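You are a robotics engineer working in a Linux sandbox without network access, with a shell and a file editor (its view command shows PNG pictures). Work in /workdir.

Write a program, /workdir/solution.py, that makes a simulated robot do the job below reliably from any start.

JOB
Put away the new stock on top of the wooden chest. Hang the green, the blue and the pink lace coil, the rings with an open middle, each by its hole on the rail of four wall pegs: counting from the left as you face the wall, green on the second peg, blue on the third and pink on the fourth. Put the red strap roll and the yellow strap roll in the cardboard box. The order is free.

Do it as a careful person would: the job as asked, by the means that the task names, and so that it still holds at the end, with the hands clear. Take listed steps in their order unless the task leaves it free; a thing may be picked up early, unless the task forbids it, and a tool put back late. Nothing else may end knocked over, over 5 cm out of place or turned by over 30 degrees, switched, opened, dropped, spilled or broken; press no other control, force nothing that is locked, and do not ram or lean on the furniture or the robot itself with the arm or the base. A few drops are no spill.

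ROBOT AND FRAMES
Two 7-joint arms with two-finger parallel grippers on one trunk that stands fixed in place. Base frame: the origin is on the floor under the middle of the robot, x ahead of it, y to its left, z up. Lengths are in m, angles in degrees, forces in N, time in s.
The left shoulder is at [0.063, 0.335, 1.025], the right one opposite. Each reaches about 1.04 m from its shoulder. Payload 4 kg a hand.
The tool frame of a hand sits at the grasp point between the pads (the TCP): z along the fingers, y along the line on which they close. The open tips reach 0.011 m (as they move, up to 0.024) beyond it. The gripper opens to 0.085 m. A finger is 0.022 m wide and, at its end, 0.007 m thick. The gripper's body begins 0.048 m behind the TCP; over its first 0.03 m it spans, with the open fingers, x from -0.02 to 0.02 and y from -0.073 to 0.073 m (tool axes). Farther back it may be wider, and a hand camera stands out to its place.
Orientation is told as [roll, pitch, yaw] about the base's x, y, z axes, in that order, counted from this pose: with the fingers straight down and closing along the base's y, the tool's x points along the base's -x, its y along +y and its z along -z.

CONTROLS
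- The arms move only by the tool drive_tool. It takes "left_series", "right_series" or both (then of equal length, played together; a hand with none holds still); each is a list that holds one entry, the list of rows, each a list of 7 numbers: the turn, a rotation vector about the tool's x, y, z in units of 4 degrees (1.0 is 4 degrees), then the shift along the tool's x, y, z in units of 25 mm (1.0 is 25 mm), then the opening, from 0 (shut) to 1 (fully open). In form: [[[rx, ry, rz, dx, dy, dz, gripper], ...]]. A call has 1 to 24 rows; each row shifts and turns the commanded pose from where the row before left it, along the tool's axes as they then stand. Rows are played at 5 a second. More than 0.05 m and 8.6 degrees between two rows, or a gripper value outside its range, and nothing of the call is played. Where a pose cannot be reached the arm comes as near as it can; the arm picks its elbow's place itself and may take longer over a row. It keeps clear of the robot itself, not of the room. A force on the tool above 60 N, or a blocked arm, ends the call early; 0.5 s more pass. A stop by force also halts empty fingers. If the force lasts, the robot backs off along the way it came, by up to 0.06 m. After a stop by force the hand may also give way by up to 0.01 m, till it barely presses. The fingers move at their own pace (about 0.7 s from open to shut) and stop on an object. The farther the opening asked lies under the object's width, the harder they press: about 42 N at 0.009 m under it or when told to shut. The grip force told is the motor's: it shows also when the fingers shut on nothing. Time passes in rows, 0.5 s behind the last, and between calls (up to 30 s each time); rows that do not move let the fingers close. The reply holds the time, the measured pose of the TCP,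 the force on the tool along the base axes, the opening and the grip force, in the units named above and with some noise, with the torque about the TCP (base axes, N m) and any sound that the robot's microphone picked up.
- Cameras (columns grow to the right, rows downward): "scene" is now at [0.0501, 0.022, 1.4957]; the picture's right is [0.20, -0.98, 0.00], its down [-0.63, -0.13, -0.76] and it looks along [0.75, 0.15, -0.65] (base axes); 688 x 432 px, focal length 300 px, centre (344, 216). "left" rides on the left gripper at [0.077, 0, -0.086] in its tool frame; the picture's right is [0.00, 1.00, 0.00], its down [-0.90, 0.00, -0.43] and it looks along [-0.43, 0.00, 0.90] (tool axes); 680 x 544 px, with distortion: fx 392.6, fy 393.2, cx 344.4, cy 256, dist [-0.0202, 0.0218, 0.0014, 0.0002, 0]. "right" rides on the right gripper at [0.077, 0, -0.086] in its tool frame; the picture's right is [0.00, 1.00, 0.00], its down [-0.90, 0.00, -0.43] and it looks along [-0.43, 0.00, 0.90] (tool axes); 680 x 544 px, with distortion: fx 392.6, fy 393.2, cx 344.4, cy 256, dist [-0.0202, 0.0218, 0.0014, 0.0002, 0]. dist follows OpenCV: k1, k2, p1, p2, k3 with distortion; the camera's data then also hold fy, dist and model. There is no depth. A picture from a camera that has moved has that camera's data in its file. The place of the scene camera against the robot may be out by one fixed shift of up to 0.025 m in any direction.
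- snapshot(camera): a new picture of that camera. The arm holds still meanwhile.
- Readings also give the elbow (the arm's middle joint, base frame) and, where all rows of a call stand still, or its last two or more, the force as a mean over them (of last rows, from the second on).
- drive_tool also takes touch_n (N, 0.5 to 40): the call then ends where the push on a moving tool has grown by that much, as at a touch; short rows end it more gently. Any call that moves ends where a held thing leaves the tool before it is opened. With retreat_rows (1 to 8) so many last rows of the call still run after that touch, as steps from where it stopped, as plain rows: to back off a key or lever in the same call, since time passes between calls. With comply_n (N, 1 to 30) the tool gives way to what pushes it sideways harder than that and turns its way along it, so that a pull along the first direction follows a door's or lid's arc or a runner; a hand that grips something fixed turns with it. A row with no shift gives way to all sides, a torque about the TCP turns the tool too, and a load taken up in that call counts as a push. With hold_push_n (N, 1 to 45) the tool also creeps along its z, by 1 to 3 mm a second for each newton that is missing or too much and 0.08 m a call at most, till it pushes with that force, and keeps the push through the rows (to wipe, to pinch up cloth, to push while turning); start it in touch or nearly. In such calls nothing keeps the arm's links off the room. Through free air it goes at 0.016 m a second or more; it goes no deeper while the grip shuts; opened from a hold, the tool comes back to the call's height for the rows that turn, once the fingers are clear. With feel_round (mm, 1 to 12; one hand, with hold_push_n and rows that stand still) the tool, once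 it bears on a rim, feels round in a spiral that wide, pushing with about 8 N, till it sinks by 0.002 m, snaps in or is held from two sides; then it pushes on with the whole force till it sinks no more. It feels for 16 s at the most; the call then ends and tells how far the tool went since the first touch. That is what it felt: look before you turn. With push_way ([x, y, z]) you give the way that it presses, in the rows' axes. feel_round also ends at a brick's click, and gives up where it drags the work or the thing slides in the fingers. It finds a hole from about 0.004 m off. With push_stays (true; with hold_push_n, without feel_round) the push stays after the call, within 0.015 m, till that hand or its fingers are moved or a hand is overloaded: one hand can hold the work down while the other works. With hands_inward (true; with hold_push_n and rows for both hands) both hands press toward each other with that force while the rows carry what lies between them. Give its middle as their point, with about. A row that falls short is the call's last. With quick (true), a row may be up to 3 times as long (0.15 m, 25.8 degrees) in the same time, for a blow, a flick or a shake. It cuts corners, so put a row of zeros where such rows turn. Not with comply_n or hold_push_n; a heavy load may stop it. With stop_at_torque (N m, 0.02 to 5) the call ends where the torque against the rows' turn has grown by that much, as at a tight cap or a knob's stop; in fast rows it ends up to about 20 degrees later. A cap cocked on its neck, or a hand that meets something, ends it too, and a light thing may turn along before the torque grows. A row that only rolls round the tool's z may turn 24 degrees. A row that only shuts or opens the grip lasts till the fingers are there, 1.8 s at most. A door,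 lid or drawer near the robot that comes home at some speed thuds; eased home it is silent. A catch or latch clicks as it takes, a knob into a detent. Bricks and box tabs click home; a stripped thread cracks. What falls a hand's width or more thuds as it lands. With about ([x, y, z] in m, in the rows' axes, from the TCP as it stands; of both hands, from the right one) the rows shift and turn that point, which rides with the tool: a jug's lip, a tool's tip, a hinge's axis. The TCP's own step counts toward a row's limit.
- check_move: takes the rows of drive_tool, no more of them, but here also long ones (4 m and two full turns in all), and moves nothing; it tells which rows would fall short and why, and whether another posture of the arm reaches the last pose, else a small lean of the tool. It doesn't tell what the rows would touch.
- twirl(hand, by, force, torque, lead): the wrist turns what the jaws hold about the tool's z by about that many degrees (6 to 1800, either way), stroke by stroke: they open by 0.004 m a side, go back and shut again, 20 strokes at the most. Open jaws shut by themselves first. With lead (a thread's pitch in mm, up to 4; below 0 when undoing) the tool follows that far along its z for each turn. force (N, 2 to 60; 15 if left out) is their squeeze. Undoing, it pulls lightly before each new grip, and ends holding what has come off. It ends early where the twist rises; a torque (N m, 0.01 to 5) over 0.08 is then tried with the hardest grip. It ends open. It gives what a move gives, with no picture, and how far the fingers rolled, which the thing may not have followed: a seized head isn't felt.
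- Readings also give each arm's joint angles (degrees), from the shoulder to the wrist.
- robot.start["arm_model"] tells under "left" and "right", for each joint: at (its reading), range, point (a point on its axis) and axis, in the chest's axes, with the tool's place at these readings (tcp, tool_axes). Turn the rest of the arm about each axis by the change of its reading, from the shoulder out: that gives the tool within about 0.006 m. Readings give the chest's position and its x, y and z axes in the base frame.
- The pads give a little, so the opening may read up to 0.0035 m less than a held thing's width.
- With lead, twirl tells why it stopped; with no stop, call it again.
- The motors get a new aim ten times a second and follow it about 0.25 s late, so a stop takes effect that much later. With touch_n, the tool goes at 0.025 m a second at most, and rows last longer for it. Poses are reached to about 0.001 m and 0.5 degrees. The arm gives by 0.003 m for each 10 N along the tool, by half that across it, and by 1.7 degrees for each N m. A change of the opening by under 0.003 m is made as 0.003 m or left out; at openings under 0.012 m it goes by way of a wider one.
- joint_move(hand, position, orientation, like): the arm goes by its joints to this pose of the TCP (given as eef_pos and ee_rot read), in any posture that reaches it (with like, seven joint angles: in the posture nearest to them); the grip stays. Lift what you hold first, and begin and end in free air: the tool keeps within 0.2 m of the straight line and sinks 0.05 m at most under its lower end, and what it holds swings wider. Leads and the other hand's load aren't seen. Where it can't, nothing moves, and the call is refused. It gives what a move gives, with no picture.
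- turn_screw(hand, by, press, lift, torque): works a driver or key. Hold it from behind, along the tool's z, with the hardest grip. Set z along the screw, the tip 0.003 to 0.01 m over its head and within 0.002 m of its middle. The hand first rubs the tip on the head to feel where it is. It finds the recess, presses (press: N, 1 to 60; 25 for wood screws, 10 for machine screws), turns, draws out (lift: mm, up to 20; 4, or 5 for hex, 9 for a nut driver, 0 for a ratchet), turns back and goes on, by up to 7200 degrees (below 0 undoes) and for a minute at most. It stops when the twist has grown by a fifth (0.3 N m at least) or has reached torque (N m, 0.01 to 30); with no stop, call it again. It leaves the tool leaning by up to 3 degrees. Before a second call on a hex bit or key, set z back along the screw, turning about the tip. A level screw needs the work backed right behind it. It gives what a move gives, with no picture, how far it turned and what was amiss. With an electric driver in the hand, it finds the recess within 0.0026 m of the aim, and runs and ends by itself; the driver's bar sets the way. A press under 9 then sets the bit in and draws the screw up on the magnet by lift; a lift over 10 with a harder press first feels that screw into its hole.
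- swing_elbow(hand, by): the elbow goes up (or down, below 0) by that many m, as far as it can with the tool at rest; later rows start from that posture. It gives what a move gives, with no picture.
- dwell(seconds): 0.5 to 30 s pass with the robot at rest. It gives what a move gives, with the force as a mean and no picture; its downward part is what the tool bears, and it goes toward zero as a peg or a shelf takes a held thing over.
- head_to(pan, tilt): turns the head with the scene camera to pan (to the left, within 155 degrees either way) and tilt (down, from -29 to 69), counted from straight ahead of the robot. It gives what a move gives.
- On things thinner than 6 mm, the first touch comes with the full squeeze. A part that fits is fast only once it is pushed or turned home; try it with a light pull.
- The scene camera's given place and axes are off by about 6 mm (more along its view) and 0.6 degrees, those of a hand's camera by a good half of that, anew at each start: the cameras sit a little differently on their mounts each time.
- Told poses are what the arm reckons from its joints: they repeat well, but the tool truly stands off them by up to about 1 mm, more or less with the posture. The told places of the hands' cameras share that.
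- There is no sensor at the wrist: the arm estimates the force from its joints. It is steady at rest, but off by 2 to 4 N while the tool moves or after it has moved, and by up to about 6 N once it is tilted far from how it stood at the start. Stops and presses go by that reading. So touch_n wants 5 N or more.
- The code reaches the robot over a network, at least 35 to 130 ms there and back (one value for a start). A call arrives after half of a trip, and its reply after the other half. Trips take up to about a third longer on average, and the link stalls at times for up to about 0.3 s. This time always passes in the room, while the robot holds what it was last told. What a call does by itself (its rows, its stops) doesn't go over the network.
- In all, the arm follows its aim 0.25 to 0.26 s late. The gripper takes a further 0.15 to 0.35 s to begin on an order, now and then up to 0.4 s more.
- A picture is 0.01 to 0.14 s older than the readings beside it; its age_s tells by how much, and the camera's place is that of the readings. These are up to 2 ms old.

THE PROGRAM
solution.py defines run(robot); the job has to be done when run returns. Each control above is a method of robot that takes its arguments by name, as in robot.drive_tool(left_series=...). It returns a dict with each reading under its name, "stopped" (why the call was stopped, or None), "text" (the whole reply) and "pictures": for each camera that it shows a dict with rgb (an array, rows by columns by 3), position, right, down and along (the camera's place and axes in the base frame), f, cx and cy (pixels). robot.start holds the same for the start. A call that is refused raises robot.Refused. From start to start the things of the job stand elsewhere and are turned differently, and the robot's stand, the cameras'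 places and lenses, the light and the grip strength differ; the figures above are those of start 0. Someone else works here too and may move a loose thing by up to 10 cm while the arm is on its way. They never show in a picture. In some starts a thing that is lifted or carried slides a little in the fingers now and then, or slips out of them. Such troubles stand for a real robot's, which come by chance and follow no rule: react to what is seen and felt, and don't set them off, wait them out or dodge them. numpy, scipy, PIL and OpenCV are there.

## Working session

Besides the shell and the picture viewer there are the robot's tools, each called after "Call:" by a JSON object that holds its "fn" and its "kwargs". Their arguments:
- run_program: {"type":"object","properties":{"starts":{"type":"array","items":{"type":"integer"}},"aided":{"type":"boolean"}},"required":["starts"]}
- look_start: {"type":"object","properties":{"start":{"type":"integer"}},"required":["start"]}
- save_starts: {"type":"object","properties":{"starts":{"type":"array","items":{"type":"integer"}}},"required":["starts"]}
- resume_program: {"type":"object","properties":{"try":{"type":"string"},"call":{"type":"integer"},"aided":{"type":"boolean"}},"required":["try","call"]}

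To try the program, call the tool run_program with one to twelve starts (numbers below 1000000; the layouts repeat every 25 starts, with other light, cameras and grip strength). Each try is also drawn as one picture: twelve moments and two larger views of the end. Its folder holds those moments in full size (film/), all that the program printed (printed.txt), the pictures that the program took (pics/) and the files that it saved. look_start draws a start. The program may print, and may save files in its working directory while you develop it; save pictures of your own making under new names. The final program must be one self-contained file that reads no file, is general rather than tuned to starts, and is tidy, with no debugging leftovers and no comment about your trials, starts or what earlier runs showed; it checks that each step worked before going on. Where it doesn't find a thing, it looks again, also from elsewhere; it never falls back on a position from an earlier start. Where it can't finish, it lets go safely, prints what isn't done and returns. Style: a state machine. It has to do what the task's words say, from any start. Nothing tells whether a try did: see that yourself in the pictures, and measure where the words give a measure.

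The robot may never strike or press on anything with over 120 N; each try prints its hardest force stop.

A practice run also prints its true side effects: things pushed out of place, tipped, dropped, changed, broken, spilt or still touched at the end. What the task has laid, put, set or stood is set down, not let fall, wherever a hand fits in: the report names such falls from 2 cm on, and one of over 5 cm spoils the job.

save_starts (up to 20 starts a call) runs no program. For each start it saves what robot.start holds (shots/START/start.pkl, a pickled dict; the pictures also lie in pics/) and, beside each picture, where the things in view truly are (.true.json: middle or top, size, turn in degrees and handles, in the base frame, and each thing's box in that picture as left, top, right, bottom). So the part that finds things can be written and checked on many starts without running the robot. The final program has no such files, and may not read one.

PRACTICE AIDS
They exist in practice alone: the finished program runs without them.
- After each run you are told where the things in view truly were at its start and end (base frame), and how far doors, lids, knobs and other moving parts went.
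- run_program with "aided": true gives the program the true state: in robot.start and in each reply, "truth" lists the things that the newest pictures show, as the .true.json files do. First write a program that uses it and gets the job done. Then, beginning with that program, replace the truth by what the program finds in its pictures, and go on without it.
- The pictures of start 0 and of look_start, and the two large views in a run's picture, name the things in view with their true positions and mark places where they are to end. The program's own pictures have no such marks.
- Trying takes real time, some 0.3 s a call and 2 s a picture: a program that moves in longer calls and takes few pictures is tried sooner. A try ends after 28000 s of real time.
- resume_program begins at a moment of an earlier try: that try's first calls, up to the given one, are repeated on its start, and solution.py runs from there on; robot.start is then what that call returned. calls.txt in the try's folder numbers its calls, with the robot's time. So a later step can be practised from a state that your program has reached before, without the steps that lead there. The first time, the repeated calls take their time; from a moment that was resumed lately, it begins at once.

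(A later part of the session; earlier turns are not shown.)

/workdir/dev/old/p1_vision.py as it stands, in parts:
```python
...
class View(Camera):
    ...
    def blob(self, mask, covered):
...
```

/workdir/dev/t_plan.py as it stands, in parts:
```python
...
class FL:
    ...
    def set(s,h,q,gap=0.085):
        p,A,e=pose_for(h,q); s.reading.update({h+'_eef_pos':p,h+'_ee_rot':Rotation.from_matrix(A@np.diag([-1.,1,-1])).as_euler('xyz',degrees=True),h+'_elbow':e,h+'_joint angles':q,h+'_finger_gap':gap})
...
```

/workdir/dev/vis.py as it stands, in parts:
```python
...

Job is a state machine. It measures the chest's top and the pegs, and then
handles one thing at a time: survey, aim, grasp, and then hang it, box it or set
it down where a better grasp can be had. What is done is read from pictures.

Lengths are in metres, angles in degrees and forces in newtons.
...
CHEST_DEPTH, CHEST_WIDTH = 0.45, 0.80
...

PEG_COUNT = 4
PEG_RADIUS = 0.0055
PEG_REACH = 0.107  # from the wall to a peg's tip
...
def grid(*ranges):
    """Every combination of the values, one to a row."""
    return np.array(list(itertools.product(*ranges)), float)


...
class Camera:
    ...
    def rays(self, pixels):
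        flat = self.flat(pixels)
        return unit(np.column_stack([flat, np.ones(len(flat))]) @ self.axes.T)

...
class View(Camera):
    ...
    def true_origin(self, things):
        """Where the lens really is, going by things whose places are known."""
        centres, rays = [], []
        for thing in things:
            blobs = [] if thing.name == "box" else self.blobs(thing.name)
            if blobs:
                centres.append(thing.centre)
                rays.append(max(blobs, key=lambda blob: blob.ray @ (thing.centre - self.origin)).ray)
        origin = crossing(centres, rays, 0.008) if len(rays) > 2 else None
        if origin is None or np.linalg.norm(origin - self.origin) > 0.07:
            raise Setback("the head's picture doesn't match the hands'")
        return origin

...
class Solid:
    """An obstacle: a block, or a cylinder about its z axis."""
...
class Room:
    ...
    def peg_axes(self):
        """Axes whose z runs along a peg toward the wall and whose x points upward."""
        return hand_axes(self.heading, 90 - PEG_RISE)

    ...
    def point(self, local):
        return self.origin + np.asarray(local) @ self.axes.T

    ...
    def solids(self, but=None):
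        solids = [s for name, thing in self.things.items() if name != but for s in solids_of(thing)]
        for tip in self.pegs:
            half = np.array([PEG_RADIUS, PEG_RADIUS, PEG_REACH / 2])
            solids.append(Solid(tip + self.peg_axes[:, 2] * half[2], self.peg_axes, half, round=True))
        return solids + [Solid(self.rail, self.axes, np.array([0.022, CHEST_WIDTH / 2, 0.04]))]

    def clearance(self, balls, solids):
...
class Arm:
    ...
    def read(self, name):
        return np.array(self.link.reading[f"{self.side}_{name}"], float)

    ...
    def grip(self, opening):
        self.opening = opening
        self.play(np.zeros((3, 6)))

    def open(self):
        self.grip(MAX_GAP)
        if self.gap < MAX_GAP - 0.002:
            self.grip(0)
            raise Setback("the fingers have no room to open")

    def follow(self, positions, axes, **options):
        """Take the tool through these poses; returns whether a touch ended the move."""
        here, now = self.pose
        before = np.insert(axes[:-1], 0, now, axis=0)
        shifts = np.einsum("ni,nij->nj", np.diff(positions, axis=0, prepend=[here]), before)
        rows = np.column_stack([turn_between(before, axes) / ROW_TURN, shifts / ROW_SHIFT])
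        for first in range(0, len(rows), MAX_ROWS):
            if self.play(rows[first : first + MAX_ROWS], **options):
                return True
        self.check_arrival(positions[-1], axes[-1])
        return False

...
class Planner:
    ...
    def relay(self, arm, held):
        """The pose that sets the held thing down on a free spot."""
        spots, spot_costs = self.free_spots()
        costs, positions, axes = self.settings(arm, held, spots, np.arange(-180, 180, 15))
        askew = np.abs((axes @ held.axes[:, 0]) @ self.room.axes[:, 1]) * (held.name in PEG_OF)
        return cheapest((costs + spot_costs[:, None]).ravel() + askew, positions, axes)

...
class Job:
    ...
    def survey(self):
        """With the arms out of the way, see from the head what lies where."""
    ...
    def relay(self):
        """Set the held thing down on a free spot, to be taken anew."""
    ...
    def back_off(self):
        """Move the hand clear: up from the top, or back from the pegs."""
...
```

```bash
cd /workdir; sed -n 1,380p dev/p3_job.py
```

```text
# ------------------------------------------------------------------- the job


class State(Enum):
    FIND_CHEST = auto()
    FIND_PEGS = auto()
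    FEEL_TOP = auto()
    SURVEY = auto()
    CHOOSE = auto()
    SEARCH = auto()
    AIM = auto()
    DRAG = auto()
    GRASP = auto()
    HANG = auto()
    BOX = auto()
    RELAY = auto()
    RECOVER = auto()
    FINISH = auto()


class Job:
    """The state machine: each state is the method of its name, and returns the next state."""

    def __init__(self, robot):
        self.link = Link(robot)
        self.arms = [Arm(self.link, side) for side in SIDES]
        self.arm = self.arms[0]  # the one at work
        self.shift = {}  # by camera: the error in its told place
        self.wood = {}  # by camera: the wood's tint
        self.room = self.planner = None
        self.stage = State.FIND_CHEST  # where to go on after a setback
        self.tries = Counter()  # by thing and by stage
        self.seen = set()  # the things that have been seen since the last one was handled
        self.boxed = set()  # the rolls that have been seen in the box and are to stay as they lie
        self.lookouts = []  # the places from which to look for the others
        self.target = self.plan = None  # the thing in work, and its grasp

    def run(self):
        state, setbacks = self.stage, 0
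        while state:
            try:
                state = getattr(self, state.name.lower())()
            except Setback as setback:
                print(f"{state.name}: {setback}")
                setbacks += 1
                state = State.RECOVER if setbacks < MAX_SETBACKS else State.FINISH

    def attempt(self, options):
        """Count a try at the present stage, and take the next of these options for it."""
        self.tries[self.stage] += 1
        return options[(self.tries[self.stage] - 1) % len(options)]

    def is_put_away(self, name):
        """Whether a thing needs no more work; a roll that fell into the box is laid down anew."""
        return self.room.is_done(name) and (name in PEG_OF or name in self.boxed)

    # ---- moving and looking

    def travel(self, arm, position, axes):
        if arm is not self.arm:
            self.park(self.arm)
            self.arm = arm
        if arm.is_at(position, axes, within=0.03, degrees=12):
            arm.slide(position, axes)
        elif self.planner:
            for posture in self.planner.route(arm, position, axes):
                arm.swing(posture)
        else:
            arm.swing(joints_for(arm.side, position, axes))

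    def park(self, arm):
        if not arm.is_at(*arm.park_pose, within=0.02):
            try:
                self.travel(arm, *arm.park_pose)
            except Setback:
                if np.linalg.norm(arm.pose[0] - arm.park_pose[0]) > 0.1:
                    raise
        if arm.is_twisted or not arm.is_at(*arm.park_pose, within=0.02):
            arm.move_joints(joints_for(arm.side, *arm.park_pose))

    def view(self, camera):
        picture = self.link.picture(camera)
        if camera not in self.wood:
            self.wood[camera] = wood_tint(picture["rgb"])
            self.shift[camera] = finger_shift(picture) if camera in SIDES else np.zeros(3)
        arms = np.concatenate([arm.balls() for arm in self.arms])
        return View(picture, self.shift[camera], self.wood[camera], arms)

    def view_from(self, arm, lens, heading, tilt):
        axes = hand_axes(heading, tilt)
        self.travel(arm, lens - axes @ CAMERA_IN_TOOL, axes)
        return self.view(arm.side)

    def between_fingers(self, thing, view, shifts, turns, frame):
        """How a thing that is expected at about this pose really lies, in the tool frame."""
        blobs = view.blobs(thing.name)
        poses = [pose for blob in blobs if (pose := thing.fitted(blob, shifts, turns, frame))]
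        if not poses:
            raise Setback(f"the {thing.name} one is not between the fingers as it should be")
        return min(poses, key=lambda pose: pose.misfit).in_tool(*self.arm.pose)

    def check_hold(self, view):
        """Measure the held thing anew; returns whether it sits as it did before."""
        arm, before = self.arm, self.arm.held
        play = (0.008, 0.002, 0.002), (3, 8, 20), arm.pose[1]
        arm.held = self.between_fingers(arm.load, view, *play)
        return np.linalg.norm(arm.held.centre - before.centre) < 0.004

    # ---- measuring the room

    def find_chest(self):
        """Find the top's height from the things on it, with both hands' cameras, then the wall."""
        ahead, aside, height, tilt = self.attempt(OVERVIEWS)
        views = [
            self.view_from(arm, np.array([ahead, aside * arm.sign, height]), -15 * arm.sign, tilt)
            for arm in self.arms
        ]
        top = top_height(views)
        self.park(self.arm)
        self.link.call("head_to", pan=0, tilt=35)
        head = self.view("scene")
        room = Room(head.rail_middle(top), top)
        for view in views:
            room.observe(view)
        lens = head.true_origin(room.things.values())
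        self.shift["scene"] += (lens - head.origin) @ head.axes
        head.origin = lens
        room.rail = head.rail_middle(top)
        self.room, self.planner = room, Planner(room, self.arms)
        self.stage = State.FIND_PEGS
        return self.stage

    def find_pegs(self):
        """Triangulate the pegs' tips from views down on the rail."""
        room, (back, up) = self.room, self.attempt(PEG_VIEWS)
        sights = []
        for arm, aside in itertools.product(self.arms, (0.17, 0.05)):
            lens = room.rail + [-back, aside * arm.sign, up]
            view = self.view_from(arm, lens, -12 * arm.sign, 68)
            sights += [(view.origin, ray) for ray in view.peg_rays(room.origin)]
        tip_plane = room.point([-PEG_REACH, 0, 0]), room.axes[:, 0]
        sights.sort(key=lambda sight: -on_plane(*sight, *tip_plane)[1])
        across = [on_plane(*sight, *tip_plane)[1] for sight in sights]
        groups = np.split(np.array(sights), np.flatnonzero(np.diff(across) < -0.04) + 1)
        tips = [crossing(group[:, 0], group[:, 1], 0.004) for group in groups if len(group) > 2]
        tips = np.array([tip for tip in tips if tip is not None])
        if len(tips) != PEG_COUNT or np.ptp(np.diff(tips, axis=0), axis=0).max() > 0.012:
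            raise Setback("the pegs are not clearly seen")
        room.set_pegs(tips)
        self.stage = State.FEEL_TOP
        return self.stage

    def feel_top(self):
        """Touch a free spot of the top with shut fingers, for its exact height."""
        room, arm = self.room, self.attempt(self.arms[::-1])
        plan = self.planner.probe(arm, *self.planner.free_spots())
        if not plan:
            raise Setback(f"the {arm.side} arm reaches no free spot")
        self.travel(arm, *plan.hover)
        room.observe(self.view(arm.side))
        if not self.planner.probe(arm, plan.position[None] - tip_reach(0) * UP, 0):
            raise Setback("the spot is no longer free")
        arm.grip(0)
        self.touch_down(plan.position)
        room.set_top(arm.pose[0][2] - tip_reach(0))
        arm.slide(*plan.hover)
        arm.open()
        self.stage = State.SURVEY
        return self.stage

    # ---- finding the next thing

    def survey(self):
        """With the arms out of the way, see from the head what lies where."""
        for arm in self.arms:
            self.park(arm)
        self.seen = self.room.observe(self.view("scene"))
        self.seen |= set(filter(self.room.is_done, self.boxed))  # the box may hide them
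        self.lookouts = list(itertools.product(SEARCH_VIEWS, self.arms))
        return State.CHOOSE

    def choose(self):
        """Pick a thing that is seen and not put away, or else look for those that are not seen."""
        open_work = [name for name in STOCK if self.tries[name] < MAX_TRIES]
        for name in sorted(open_work, key=lambda name: self.tries[name] // 3):
            needed = {name} if name in PEG_OF else {name, "box"}
            if needed <= self.seen and not self.is_put_away(name):
                self.tries[name] += 1
                self.target = name
                return State.AIM
        if self.lookouts and not {"box", *open_work} <= self.seen:
            return State.SEARCH
        return State.FINISH

    def search(self):
        """Look from a hand for what the head doesn't see."""
        room, ((back, aside, height, tilt), arm) = self.room, self.lookouts.pop(0)
        lens = room.point([-back, aside * arm.sign, height])
        self.seen |= room.observe(self.view_from(arm, lens, room.heading - 12 * arm.sign, tilt))
        return State.CHOOSE

    # ---- taking a thing

    def aim(self):
        """Hover over the target until a second picture bears out the plan made from one."""
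        name, room = self.target, self.room
        for look in range(8):
            planned = room.things[name]
            plan = self.planner.grasp(planned)
            if not plan and room.is_done(name):
                self.boxed.add(name)  # no hand fits round it where it fell
                return State.CHOOSE
            self.plan = plan = plan or self.planner.drag(planned)
            if not plan:
                print(f"No way to take the {name} one as it seems to lie")
                planned.doubt = np.inf
                self.seen.discard(name)
                return State.CHOOSE
            self.travel(plan.arm, *plan.hover)
            if name not in room.observe(self.view(plan.arm.side)):
                raise Setback(f"the {name} one is not under the hand")
            if self.is_put_away(name):
                return State.CHOOSE
            if look and room.things[name].offset(planned) < 0.0025:
                return State.GRASP if plan.pull is None else State.DRAG
        raise Setback(f"the {name} one doesn't lie still")

    def drag(self):
        """Slide the target to where it can be grasped: a roll by its top, a coil by its hole."""
        arm, plan = self.arm, self.plan
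        arm.grip(0)
        self.touch_down(plan.position)
        if self.target in ROLLS:
            down = (-UP @ plan.axes).tolist()
            arm.slide(arm.pose[0] + plan.pull, step=0.005, hold_push_n=GENTLE, push_way=down)
        else:
            arm.slide(arm.pose[0] + 0.002 * UP)
            arm.slide(arm.pose[0] + plan.pull, step=0.005, touch_n=GUARD)
        arm.slide(arm.pose[0] + HOVER * UP)
        arm.open()
        return State.SURVEY

    def grasp(self):
        """Go down round the target, close on it and lift it."""
        arm, plan, name = self.arm, self.plan, self.target
        if arm.slide(plan.position, plan.axes, step=0.005, touch_n=GUARD):
            raise Setback("the fingers met something on the way down")
        expected = self.room.things[name]
        sway = 0 if self.room.is_flat(expected) else 8
        play = (0.008, 0.008, 0.002), (sway, sway, 20), np.eye(3)
        thing = self.between_fingers(expected, self.view(arm.side), *play)
        if np.linalg.norm(thing.in_base(*arm.pose).centre - expected.centre) > 0.007:
            raise Setback(f"the {name} one has moved")
        arm.grip(0)
        if abs(arm.gap - 2 * thing.half[1]) > 0.008:
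            raise Setback(f"the fingers closed to {arm.gap:.3f} m on the {name} one")
        thing.centre[1] = 0  # the pads have centred it
        arm.held = thing
        del self.room.things[name]
        self.boxed.discard(name)
        arm.slide(*plan.hover)
        if not plan.direct:
            return State.RELAY
        return State.HANG if name in PEG_OF else State.BOX

    # ---- putting it away

    def hang(self):
        """Thread the held coil on its peg, lower it till the peg bears it, and let go."""
        arm = self.arm
        back = -STAND_OFF * self.room.peg_axes[:, 2]
        for _ in range(4):
            plan = self.planner.hanging(arm, arm.held)
            if not plan:
                return State.RELAY
            if arm.is_at(plan.position + back, plan.axes, within=0.003, degrees=10):
                break
            self.travel(arm, plan.position + back, plan.axes)
            self.check_hold(self.view(arm.side))
        else:
            raise Setback("the coil doesn't sit still in the hand")
        if arm.slide(arm.pose[0] - back, step=0.005, touch_n=GENTLE):
            raise Setback("the coil met the peg's tip")
        self.check_hold(self.view(arm.side))
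        if not self.room.is_threaded(arm.load):
            raise Setback("the peg is not through the coil")
        if not arm.creep(arm.pose[0] - (HOLE_RADIUS - PEG_RADIUS + OVERSHOOT) * UP):
            raise Setback("the peg does not bear the coil")
        self.release()
        arm.slide(arm.pose[0] + back)
        return State.SURVEY

    def box(self):
        """Carry the held roll over the box, wherever that stands by then, and set it down."""
        arm, room, name = self.arm, self.room, self.target
        for _ in range(5):
            planned = dict(room.things)
            plan = self.planner.boxing(arm, arm.held)
            if not plan:
                return State.RELAY
            self.travel(arm, *plan.hover)
            view = self.view(arm.side)
            steady = self.check_hold(view)
            seen = room.observe(view, arm.load)
            if "box" not in seen and "box" not in room.observe(self.view("scene"), arm.load):
                raise Setback("the box is not under the hand")
            shifts = [room.things[n].offset(planned[n]) for n in {"box", *ROLLS} & planned.keys()]
            if steady and max(shifts) < 0.005:
                break
        else:
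            raise Setback("the box doesn't stand still")
        self.set_down(plan)
        if name not in room.observe(self.view(arm.side)) or not room.is_done(name):
            raise Setback(f"the {name} roll is not seen in the box")
        self.boxed.add(name)
        return State.SURVEY

    def relay(self):
        """Set the held thing down on a free spot, to be taken anew."""
        arm = self.arm
        for _ in range(3):
            plan = self.planner.relay(arm, arm.held)
            if not plan:
                raise Setback("there is no free spot")
            if arm.is_at(*plan.hover):
                break
            self.travel(arm, *plan.hover)
            self.room.observe(self.view(arm.side), arm.load)
        self.set_down(plan)
        return State.SURVEY

    def touch_down(self, position, above=0.01, below=0.01):
        """Go down, at last slowly, to a touch that is expected this near to a position."""
        arm = self.arm
        early = arm.slide(position + 0.008 * UP, step=0.005, touch_n=GUARD)
        if not (early or arm.creep(position - OVERSHOOT * UP)):
            raise Setback("nothing was felt under the hand")
        if not -below < arm.pose[0][2] - position[2] < above:
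            raise Setback("something was felt under the hand, but at another height")

    def set_down(self, plan):
        self.touch_down(plan.position, above=0.016, below=OVERSHOOT)
        self.release()
        self.arm.slide(*plan.hover)

    def release(self):
        arm = self.arm
        arm.open()
        self.room.things[arm.held.name] = replace(arm.load, doubt=0.004)
        arm.held = None

    # ---- when a step fails

    def back_off(self):
        """Move the hand clear: up from the top, or back from the pegs."""
        arm, room = self.arm, self.room
        position, axes = arm.pose
        ahead, _, height = room.local(position)
        if height < HOVER:
            arm.slide(position + (HOVER + 0.02 - height) * UP)
        elif axes[2, 2] > -0.5 and ahead > -PEG_REACH - 0.05:
            arm.slide(position - (ahead + PEG_REACH + 0.06) * room.peg_axes[:, 2])

    def recover(self):
        """Get to a safe state, with empty and open hands, and take up the work again."""
        arm = self.arm
        if self.room and self.target in self.room.things:
            self.room.things[self.target].doubt = np.inf
        if arm.held:
            arm.grip(0)
            if arm.gap < arm.held.half[1]:
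                arm.held = None
        if not arm.held and arm.gap > 0.005:  # let go of whatever is caught
            arm.grip(max(arm.opening, min(arm.gap + 0.012, MAX_GAP)))
        if self.room:
            self.back_off()
        if arm.is_twisted:
            self.park(arm)
        if arm.held:
            return State.RELAY
```

```bash
cd /workdir; sed -n '381,$p' dev/p3_job.py; cat dev/dbg.py
```

```text
        arm.open()
        return self.stage if self.tries[self.stage] < MAX_TRIES else State.FINISH

    def finish(self):
        """Set down what is still held, take the hands clear and tell what is not done."""
        arm, room = self.arm, self.room
        with suppress(Setback):
            if arm.held:
                self.back_off()
                self.relay()
        with suppress(Setback):
            if arm.held:
                self.touch_down(np.append(arm.pose[0][:2], room.top + 0.02), 0.06, OVERSHOOT)
                self.release()
                self.back_off()
        with suppress(Setback):
            self.park(arm)
        for name in STOCK:
            if not (name in self.seen and room.is_done(name)):
                print(f"Not done: the {name} {'lace coil' if name in PEG_OF else 'strap roll'}")


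def run(robot):
    Job(robot).run()


# ===== development only =====
import pickle as _pk, time as _time, traceback as _tb
_LOG = open("log.txt", "w")
def _log(*a):
    print(*a, file=_LOG, flush=True)
np.set_printoptions(precision=4, suppress=True, linewidth=220)
def _fmt(t):
    return "%s %s yaw %.0f lean %.0f mf %.1f dbt %.1f" % (t.name, t.centre, bearing(t.axes[:, 0]) % 180, t.lean, t.misfit * 1e3, t.doubt * 1e3)
_N = [0]; _JOB = [None]; _TRUTH = [None]
_call = Link.call
def _lcall(self, control, **a):
    try:
        return _call(self, control, **a)
    finally:
        _N[0] += 1; r = self.reading
        h = a.get("hand") or ("left" if "left_series" in a else "right" if "right_series" in a else None)
        if h: _log("  #%d %.1f %s %s p %s rpy %s q %s F %s gap %s %s" % (_N[0], r["clock"], control[:5], h[0], r[h + "_eef_pos"], r[h + "_ee_rot"], [int(x) for x in r[h + "_joint angles"]], r[h + "_contact_force"], r[h + "_finger_gap"], r["stopped"] or ""))
        else: _log("  #%d %s %s" % (_N[0], control, a))
        if control == "snapshot": _TRUTH[0] = r.get("truth")
Link.call = _lcall
def _near(t):
    c = [x for x in (_TRUTH[0] or []) if "centre" in x and "drawer" not in x["name"]]
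    if not c: return ""
    x = min(c, key=lambda x: np.linalg.norm(t.centre - x["centre"]))
    return " | true %s yaw %.0f tilt %s err %s" % (x["centre"], x["yaw"] % 180, x.get("tilt"), np.round((t.centre - x["centre"]) * 1e3, 1))
_obs = Room.observe
def _lobs(self, view, *a, **k):
    before = dict(self.things); seen = _obs(self, view, *a, **k)
    for n in SHAPES:
        if n in seen: t = self.things[n]; _log("      seen", _fmt(t), "*" if before.get(n) is not t else "(kept)", _near(t))
    return seen
Room.observe = _lobs
_lih = Job.between_fingers
def _llih(self, *a):
    t = _lih(self, *a); w = t.in_base(*self.arm.pose)
    _log("      in hand", t.centre,  "level tilt %.0f" % level_tilt(t), "yaw %.0f" % (bearing(t.axes[:, 0]) % 180), _near(w)); return t
Job.between_fingers = _llih
for _n in ("grasp", "drag", "boxing", "hanging", "relay"):
    def _w(f, n):
        def g(self, *a):
            self.depth = getattr(self, "depth", 0) + 1; t0 = _time.time()
            try: p = f(self, *a)
            finally: self.depth -= 1
            if not self.depth:
                if not p: _log("      plan", n, None)
                else: _log("      plan %s cost %.1f %s %s heading %.0f tilt %.0f pull %s direct %s (%.1fs)" % (n, p.cost, p.arm.side if p.arm else "", p.position, bearing(p.axes[:, 1]) + 90, np.degrees(np.arctan2(p.axes[2, 0], -p.axes[2, 2])), p.pull, p.direct, _time.time() - t0))
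            return p
        return g
    setattr(Planner, _n, _w(getattr(Planner, _n), _n))
for _s in State:
    def _w(f, s):
        def g(self):
            _log("==", s.name, self.target, "call", _N[0])
            if s is State.SURVEY or s is State.AIM:
                _pk.dump(dict(origin=self.room.origin, rail=self.room.rail, axes=self.room.axes, pegs=self.room.pegs, things={k: vars(replace(v, blobs=())) for k, v in self.room.things.items()}, shift=self.shift, wood=self.wood, reading={k: v for k, v in self.link.reading.items() if k != "pictures"}), open("job_%03d.pkl" % _N[0], "wb"))
            try: return f(self)
            except Setback as e:
                _log("!! SETBACK", s.name, e); raise
            except Exception:
                _log(_tb.format_exc()); raise
            finally:
                if s in (State.FIND_PEGS, State.FEEL_TOP) and self.room: _log("   room", self.room.origin, self.room.heading, np.array(self.room.pegs).ravel(), self.shift)
        return g
    setattr(Job, _s.name.lower(), _w(getattr(Job, _s.name.lower()), _s))
```

```bash
cd /workdir; mkdir -p dev/old/v7 && cp dev/p[0-3]_*.py dev/old/v7/; awk 'length>100 {print FILENAME": "FNR": "length": "$0}' dev/p[0-3]_*.py; python3 -m pyflakes --version 2>&1 | head -1; python3 -m black --version 2>&1 | head -1; python3 --version; ls; ls runs 2>/dev/null | tail -40
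```

```text
dev/p0_head.py: 239: 101:         joints += np.linalg.solve(stiffness, slopes @ (line - positions)[..., None])[..., 0] @ nudges
dev/p1_vision.py: 249: 101:                 rays.append(max(blobs, key=lambda blob: blob.ray @ (thing.centre - self.origin)).ray)
dev/p1_vision.py: 265: 101:                 rays.append(self.rays(spots[lengths > lengths.max() - 1.6 * radius].mean(axis=0))[0])
dev/p2_room.py: 102: 102:             solids.append(Solid(tip + self.peg_axes[:, 2] * half[2], self.peg_axes, half, round=True))
dev/p2_room.py: 427: 101:         """The best way to slide a hemmed-in thing into the open, with shut fingers on its middle."""
dev/p2_room.py: 505: 102:         spots = self.room.point(grid(np.arange(-0.38, -0.19, 0.03), np.arange(-0.3, 0.31, 0.03), [0]))
python3.13: No module named pyflakes
python3.13: No module named black
Python 3.13.15
__pycache__
dev
pics
runs
shots
solution.py
start0
008_start4
008_start5
008_start6
008_start7
008_start8
008_start9
009_start4
010_start4
011_start4
012_start4
013_start0
013_start5
014_start0
015_start0
016_start1
016_start27
016_start28
016_start31
016_start32
016_start33
017_start1
017_start28
017_start31
017_start34
017_start35
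017_start36
018_start50
018_start57
019_start34
019_start50
020_start52
020_start54
020_start55
020_start58
021_start52
021_start54
021_start58
021_start59
022_start75
022_start77
```

```bash
cd /workdir; python3 - <<'EOF'
import re
def sub(path, old, new):
    s = open(path).read()
    assert s.count(old) == 1, (path, old, s.count(old))
    open(path, "w").write(s.replace(old, new))

sub("dev/p0_head.py",
"""        joints += np.linalg.solve(stiffness, slopes @ (line - positions)[..., None])[..., 0] @ nudges
""",
"""        pull = slopes @ (line - positions)[..., None]
        joints += np.linalg.solve(stiffness, pull)[..., 0] @ nudges
""")
sub("dev/p0_head.py",
"""Job is a state machine. It measures the chest's top and the pegs, and then
handles one thing at a time: survey, aim, grasp, and then hang it, box it or set
it down where a better grasp can be had. What is done is read from pictures.
""",
"""Job is a state machine. It measures the chest's top and the pegs, and then handles one thing at
a time: survey, aim, grasp, and then hang it, box it or set it down where a better grasp can be
had. A thing that no hand fits round is first dragged into the open. A step that fails its check
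raises Setback, which leads to a safe state and a new survey. What is done is read from pictures.
""")
sub("dev/p1_vision.py",
"""            if blobs:
                centres.append(thing.centre)
                rays.append(max(blobs, key=lambda blob: blob.ray @ (thing.centre - self.origin)).ray)
""",
"""            if blobs:
                toward = thing.centre - self.origin
                centres.append(thing.centre)
                rays.append(max((blob.ray for blob in blobs), key=toward.dot))
""")
sub("dev/p1_vision.py",
"""                rays.append(self.rays(spots[lengths > lengths.max() - 1.6 * radius].mean(axis=0))[0])
""",
"""                tip = spots[lengths > lengths.max() - 1.6 * radius].mean(axis=0)
                rays.append(self.rays(tip)[0])
""")
sub("dev/p2_room.py",
"""        for tip in self.pegs:
            half = np.array([PEG_RADIUS, PEG_RADIUS, PEG_REACH / 2])
            solids.append(Solid(tip + self.peg_axes[:, 2] * half[2], self.peg_axes, half, round=True))
        return solids + [Solid(self.rail, self.axes, np.array([0.022, CHEST_WIDTH / 2, 0.04]))]
""",
"""        axes, half = self.peg_axes, np.array([PEG_RADIUS, PEG_RADIUS, PEG_REACH / 2])
        solids += [Solid(tip + half[2] * axes[:, 2], axes, half, round=True) for tip in self.pegs]
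        return solids + [Solid(self.rail, self.axes, RAIL_HALF)]
""")
sub("dev/p0_head.py",
"""PEG_COUNT = 4
""",
"""RAIL_HALF = np.array([0.022, CHEST_WIDTH / 2, 0.04])  # of a block that covers the rail
PEG_COUNT = 4
""")
sub("dev/p2_room.py",
'''        """The best way to slide a hemmed-in thing into the open, with shut fingers on its middle."""''',
'''        """The best way to slide a hemmed-in thing into the open, shut fingers on its middle."""''')
sub("dev/p2_room.py",
"""        spots = self.room.point(grid(np.arange(-0.38, -0.19, 0.03), np.arange(-0.3, 0.31, 0.03), [0]))
""",
"""        ahead, aside = np.arange(-0.38, -0.19, 0.03), np.arange(-0.3, 0.31, 0.03)
        spots = self.room.point(grid(ahead, aside, [0]))
""")
sub("dev/p2_room.py",
"""    def follow(self, positions, axes, **options):
""",
'''    def still_holds(self):
        """Shut the fingers anew on what they were holding, and forget it if it is gone."""
        if self.held:
            self.grip(0)
            if self.gap < self.held.half[1]:
                self.held = None
        return bool(self.held)

    def follow(self, positions, axes, **options):
''')
sub("dev/p3_job.py",
"""        if arm.held:
            arm.grip(0)
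            if arm.gap < arm.held.half[1]:
                arm.held = None
        if not arm.held and arm.gap > 0.005:  # let go of whatever is caught
""",
"""        if not arm.still_holds() and arm.gap > 0.005:  # let go of whatever is caught
""")
sub("dev/p3_job.py",
"""            if arm.held:
                self.back_off()
                self.relay()
        with suppress(Setback):
            if arm.held:
""",
"""            if arm.still_holds():
                self.back_off()
                self.relay()
        with suppress(Setback):
            if arm.still_holds():  # no free spot was reached: straight down, by feel
""")
EOF
awk 'length>100 {print FILENAME": "FNR": "length": "$0}' dev/p[0-3]_*.py; dev/build.sh; python3 dev/t_plan.py 2>&1 | tail -15
python3 - <<'EOF'
# unused names check
import ast, re
s = open("/workdir/dev/vis.py").read()
t = ast.parse(s)
names = set()
for n in ast.walk(t):
    if isinstance(n, (ast.FunctionDef, ast.ClassDef)): names.add(n.name)
for n in t.body:
    if isinstance(n, ast.Assign):
        for x in ast.walk(n):
            if isinstance(x, ast.Name) and isinstance(x.ctx, ast.Store): names.add(x.id)
    if isinstance(n, (ast.Import, ast.ImportFrom)):
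        for a in n.names: names.add(a.asname or a.name)
print([n for n in names if len(re.findall(r"\b%s\b" % n, s)) < 2])
EOF
```

```text
1714 solution.py
0 3s red: L c6.6 h-20 t40 >c2.2 h-56 t40 @[-40 -25 -13] | yel: R c15.9 h15 t40 >RELAY c1.7 h30 t40 L c3.6 h-15 t30 >c0.4 h19 t30 @[ 50 -12 -13] | gre: L c3.4 h-85 t0 >c1.4 h0 t82 | blu: R c3.5 h75 t0 >c1.3 h0 t82 | pin: R c2.0 h5 t0 >c0.8 h0 t82
1 4s red: L c4.5 h-25 t30 >c1.1 h113 t30 @[-40  12 -13] | yel: L c7.9 h-25 t40 >c3.3 h53 t40 @[ 50  25 -13] | gre: L c2.7 h25 t0 >c0.7 h0 t82 | blu: R c3.0 h-10 t0 >c1.3 h0 t82 | pin: R c2.6 h60 t0 >c0.9 h0 t82
2 3s red: L c5.4 h-20 t30 >[via1]c1.9 h-29 t30 @[-60  12 -13] | yel: L c7.6 h-10 t30 >c2.4 h-29 t30 @[ 30  12 -13] | gre: L c2.5 h30 t0 >c0.8 h0 t82 | blu: R c3.3 h60 t0 >c1.4 h0 t82 | pin: R c2.2 h-5 t0 >c1.0 h0 t82
3 3s red: L c7.3 h25 t30 >c3.7 h30 t30 @[-40  12 -13] | yel: R c15.8 h10 t40 >RELAY c1.3 h30 t40 L c6.5 h-15 t30 >c3.2 h-30 t30 @[ 40 -12 -13] | gre: L c2.5 h0 t0 >c1.1 h0 t82 | blu: R c4.2 h100 t0 >c1.7 h0 t82 | pin: R c3.2 h85 t0 >c1.0 h0 t82
4 4s red: L c3.9 h-5 t20 >[via1]c1.2 h-32 t20 @[-60  12 -13] | yel: L c6.1 h-20 t30 >c2.5 h-32 t30 @[ 30  12 -13] | gre: L c1.9 h-10 t0 >c0.7 h0 t82 | blu: R c3.3 h90 t0 >c1.3 h0 t82 | pin: R c2.1 h-15 t0 >c0.9 h0 t82
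5 3s red: L c4.6 h-10 t30 >c0.7 h6 t30 @[-50 -12 -13] | yel: R c15.9 h15 t40 >RELAY c1.3 h30 t40 L c2.9 h-5 t10 >c0.9 h21 t10 @[ 30  12 -13] | gre: L c2.1 h-5 t0 >c0.8 h0 t82 | blu: R c2.9 h20 t0 >c1.4 h0 t82 | pin: R c2.4 h-30 t0 >c1.0 h0 t82
6 3s red: L c3.3 h-10 t20 >c0.4 h-73 t20 @[-40 -12 -13] | yel: R c12.1 h-25 t30 >c8.5 h17 t30 @[-40 -12   5] | gre: L c2.9 h30 t0 >c1.1 h0 t82 | blu: R c2.5 h0 t0 >c1.1 h0 t82 | pin: R c2.7 h-70 t0 >c0.8 h0 t82
7 5s red: L c2.6 h0 t10 >c0.7 h48 t10 @[-50  12 -13] | yel: R c15.8 h15 t40 >RELAY c0.7 h30 t40 L c2.3 h0 t10 >c0.4 h-42 t10 @[ 40   0 -13] | gre: L c2.8 h-80 t0 >c0.8 h0 t82 | blu: R c3.1 h50 t0 >c1.4 h0 t82 | pin: R c2.6 h50 t0 >c1.0 h0 t82
8 3s red: [via1]L c6.4 h-45 t30 >[via1]c2.7 h-21 t30 @[-50  12 -13][via1] | yel: R c6.5 h45 t30 >[via1]c2.1 h39 t30 @[ 30 -12 -13] | gre: L c2.5 h25 t0 >c1.0 h0 t82 | blu: R c3.2 h-60 t0 >c1.1 h0 t82 | pin: R c2.0 h20 t0 >c0.8 h0 t82
9 3s red: L c4.1 h-10 t30 >c0.9 h-120 t30 @[-50 -12 -13] | yel: L c2.2 h0 t10 >c0.3 h-30 t10 @[ 40   0 -13] | gre: L c2.1 h0 t0 >c0.8 h0 t82 | blu: R c3.0 h5 t0 >c1.4 h0 t82 | pin: R c2.2 h-20 t0 >c1.0 h0 t82
10 2s red: L c6.9 h0 t30 >c4.2 h37 t30 @[-10  12 -13] | yel: L c11.7 h-15 t30 >c8.4 h22 t30 @[-10  12   5] | gre: L c2.5 h15 t0 >c1.1 h0 t82 | blu: R c3.2 h10 t0 >c1.7 h0 t82 | pin: R c2.6 h-30 t0 >c1.0 h0 t82
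11 3s red: L c7.8 h-20 t40 >[via1]c3.9 h-20 t40 @[-60  25 -13] | yel: R c15.8 h15 t40 >RELAY c1.0 h30 t40 L c2.2 h0 t10 >c0.2 h-20 t10 @[ 30   0 -13] | gre: L c2.5 h-65 t0 >c0.8 h0 t82 | blu: R c3.7 h100 t0 >c1.4 h0 t82 | pin: R c2.8 h85 t0 >c1.0 h0 t82
['recover', 'search', 'find_pegs', 'feel_top', 'choose', 'finish', 'find_chest', '__bool__']
```

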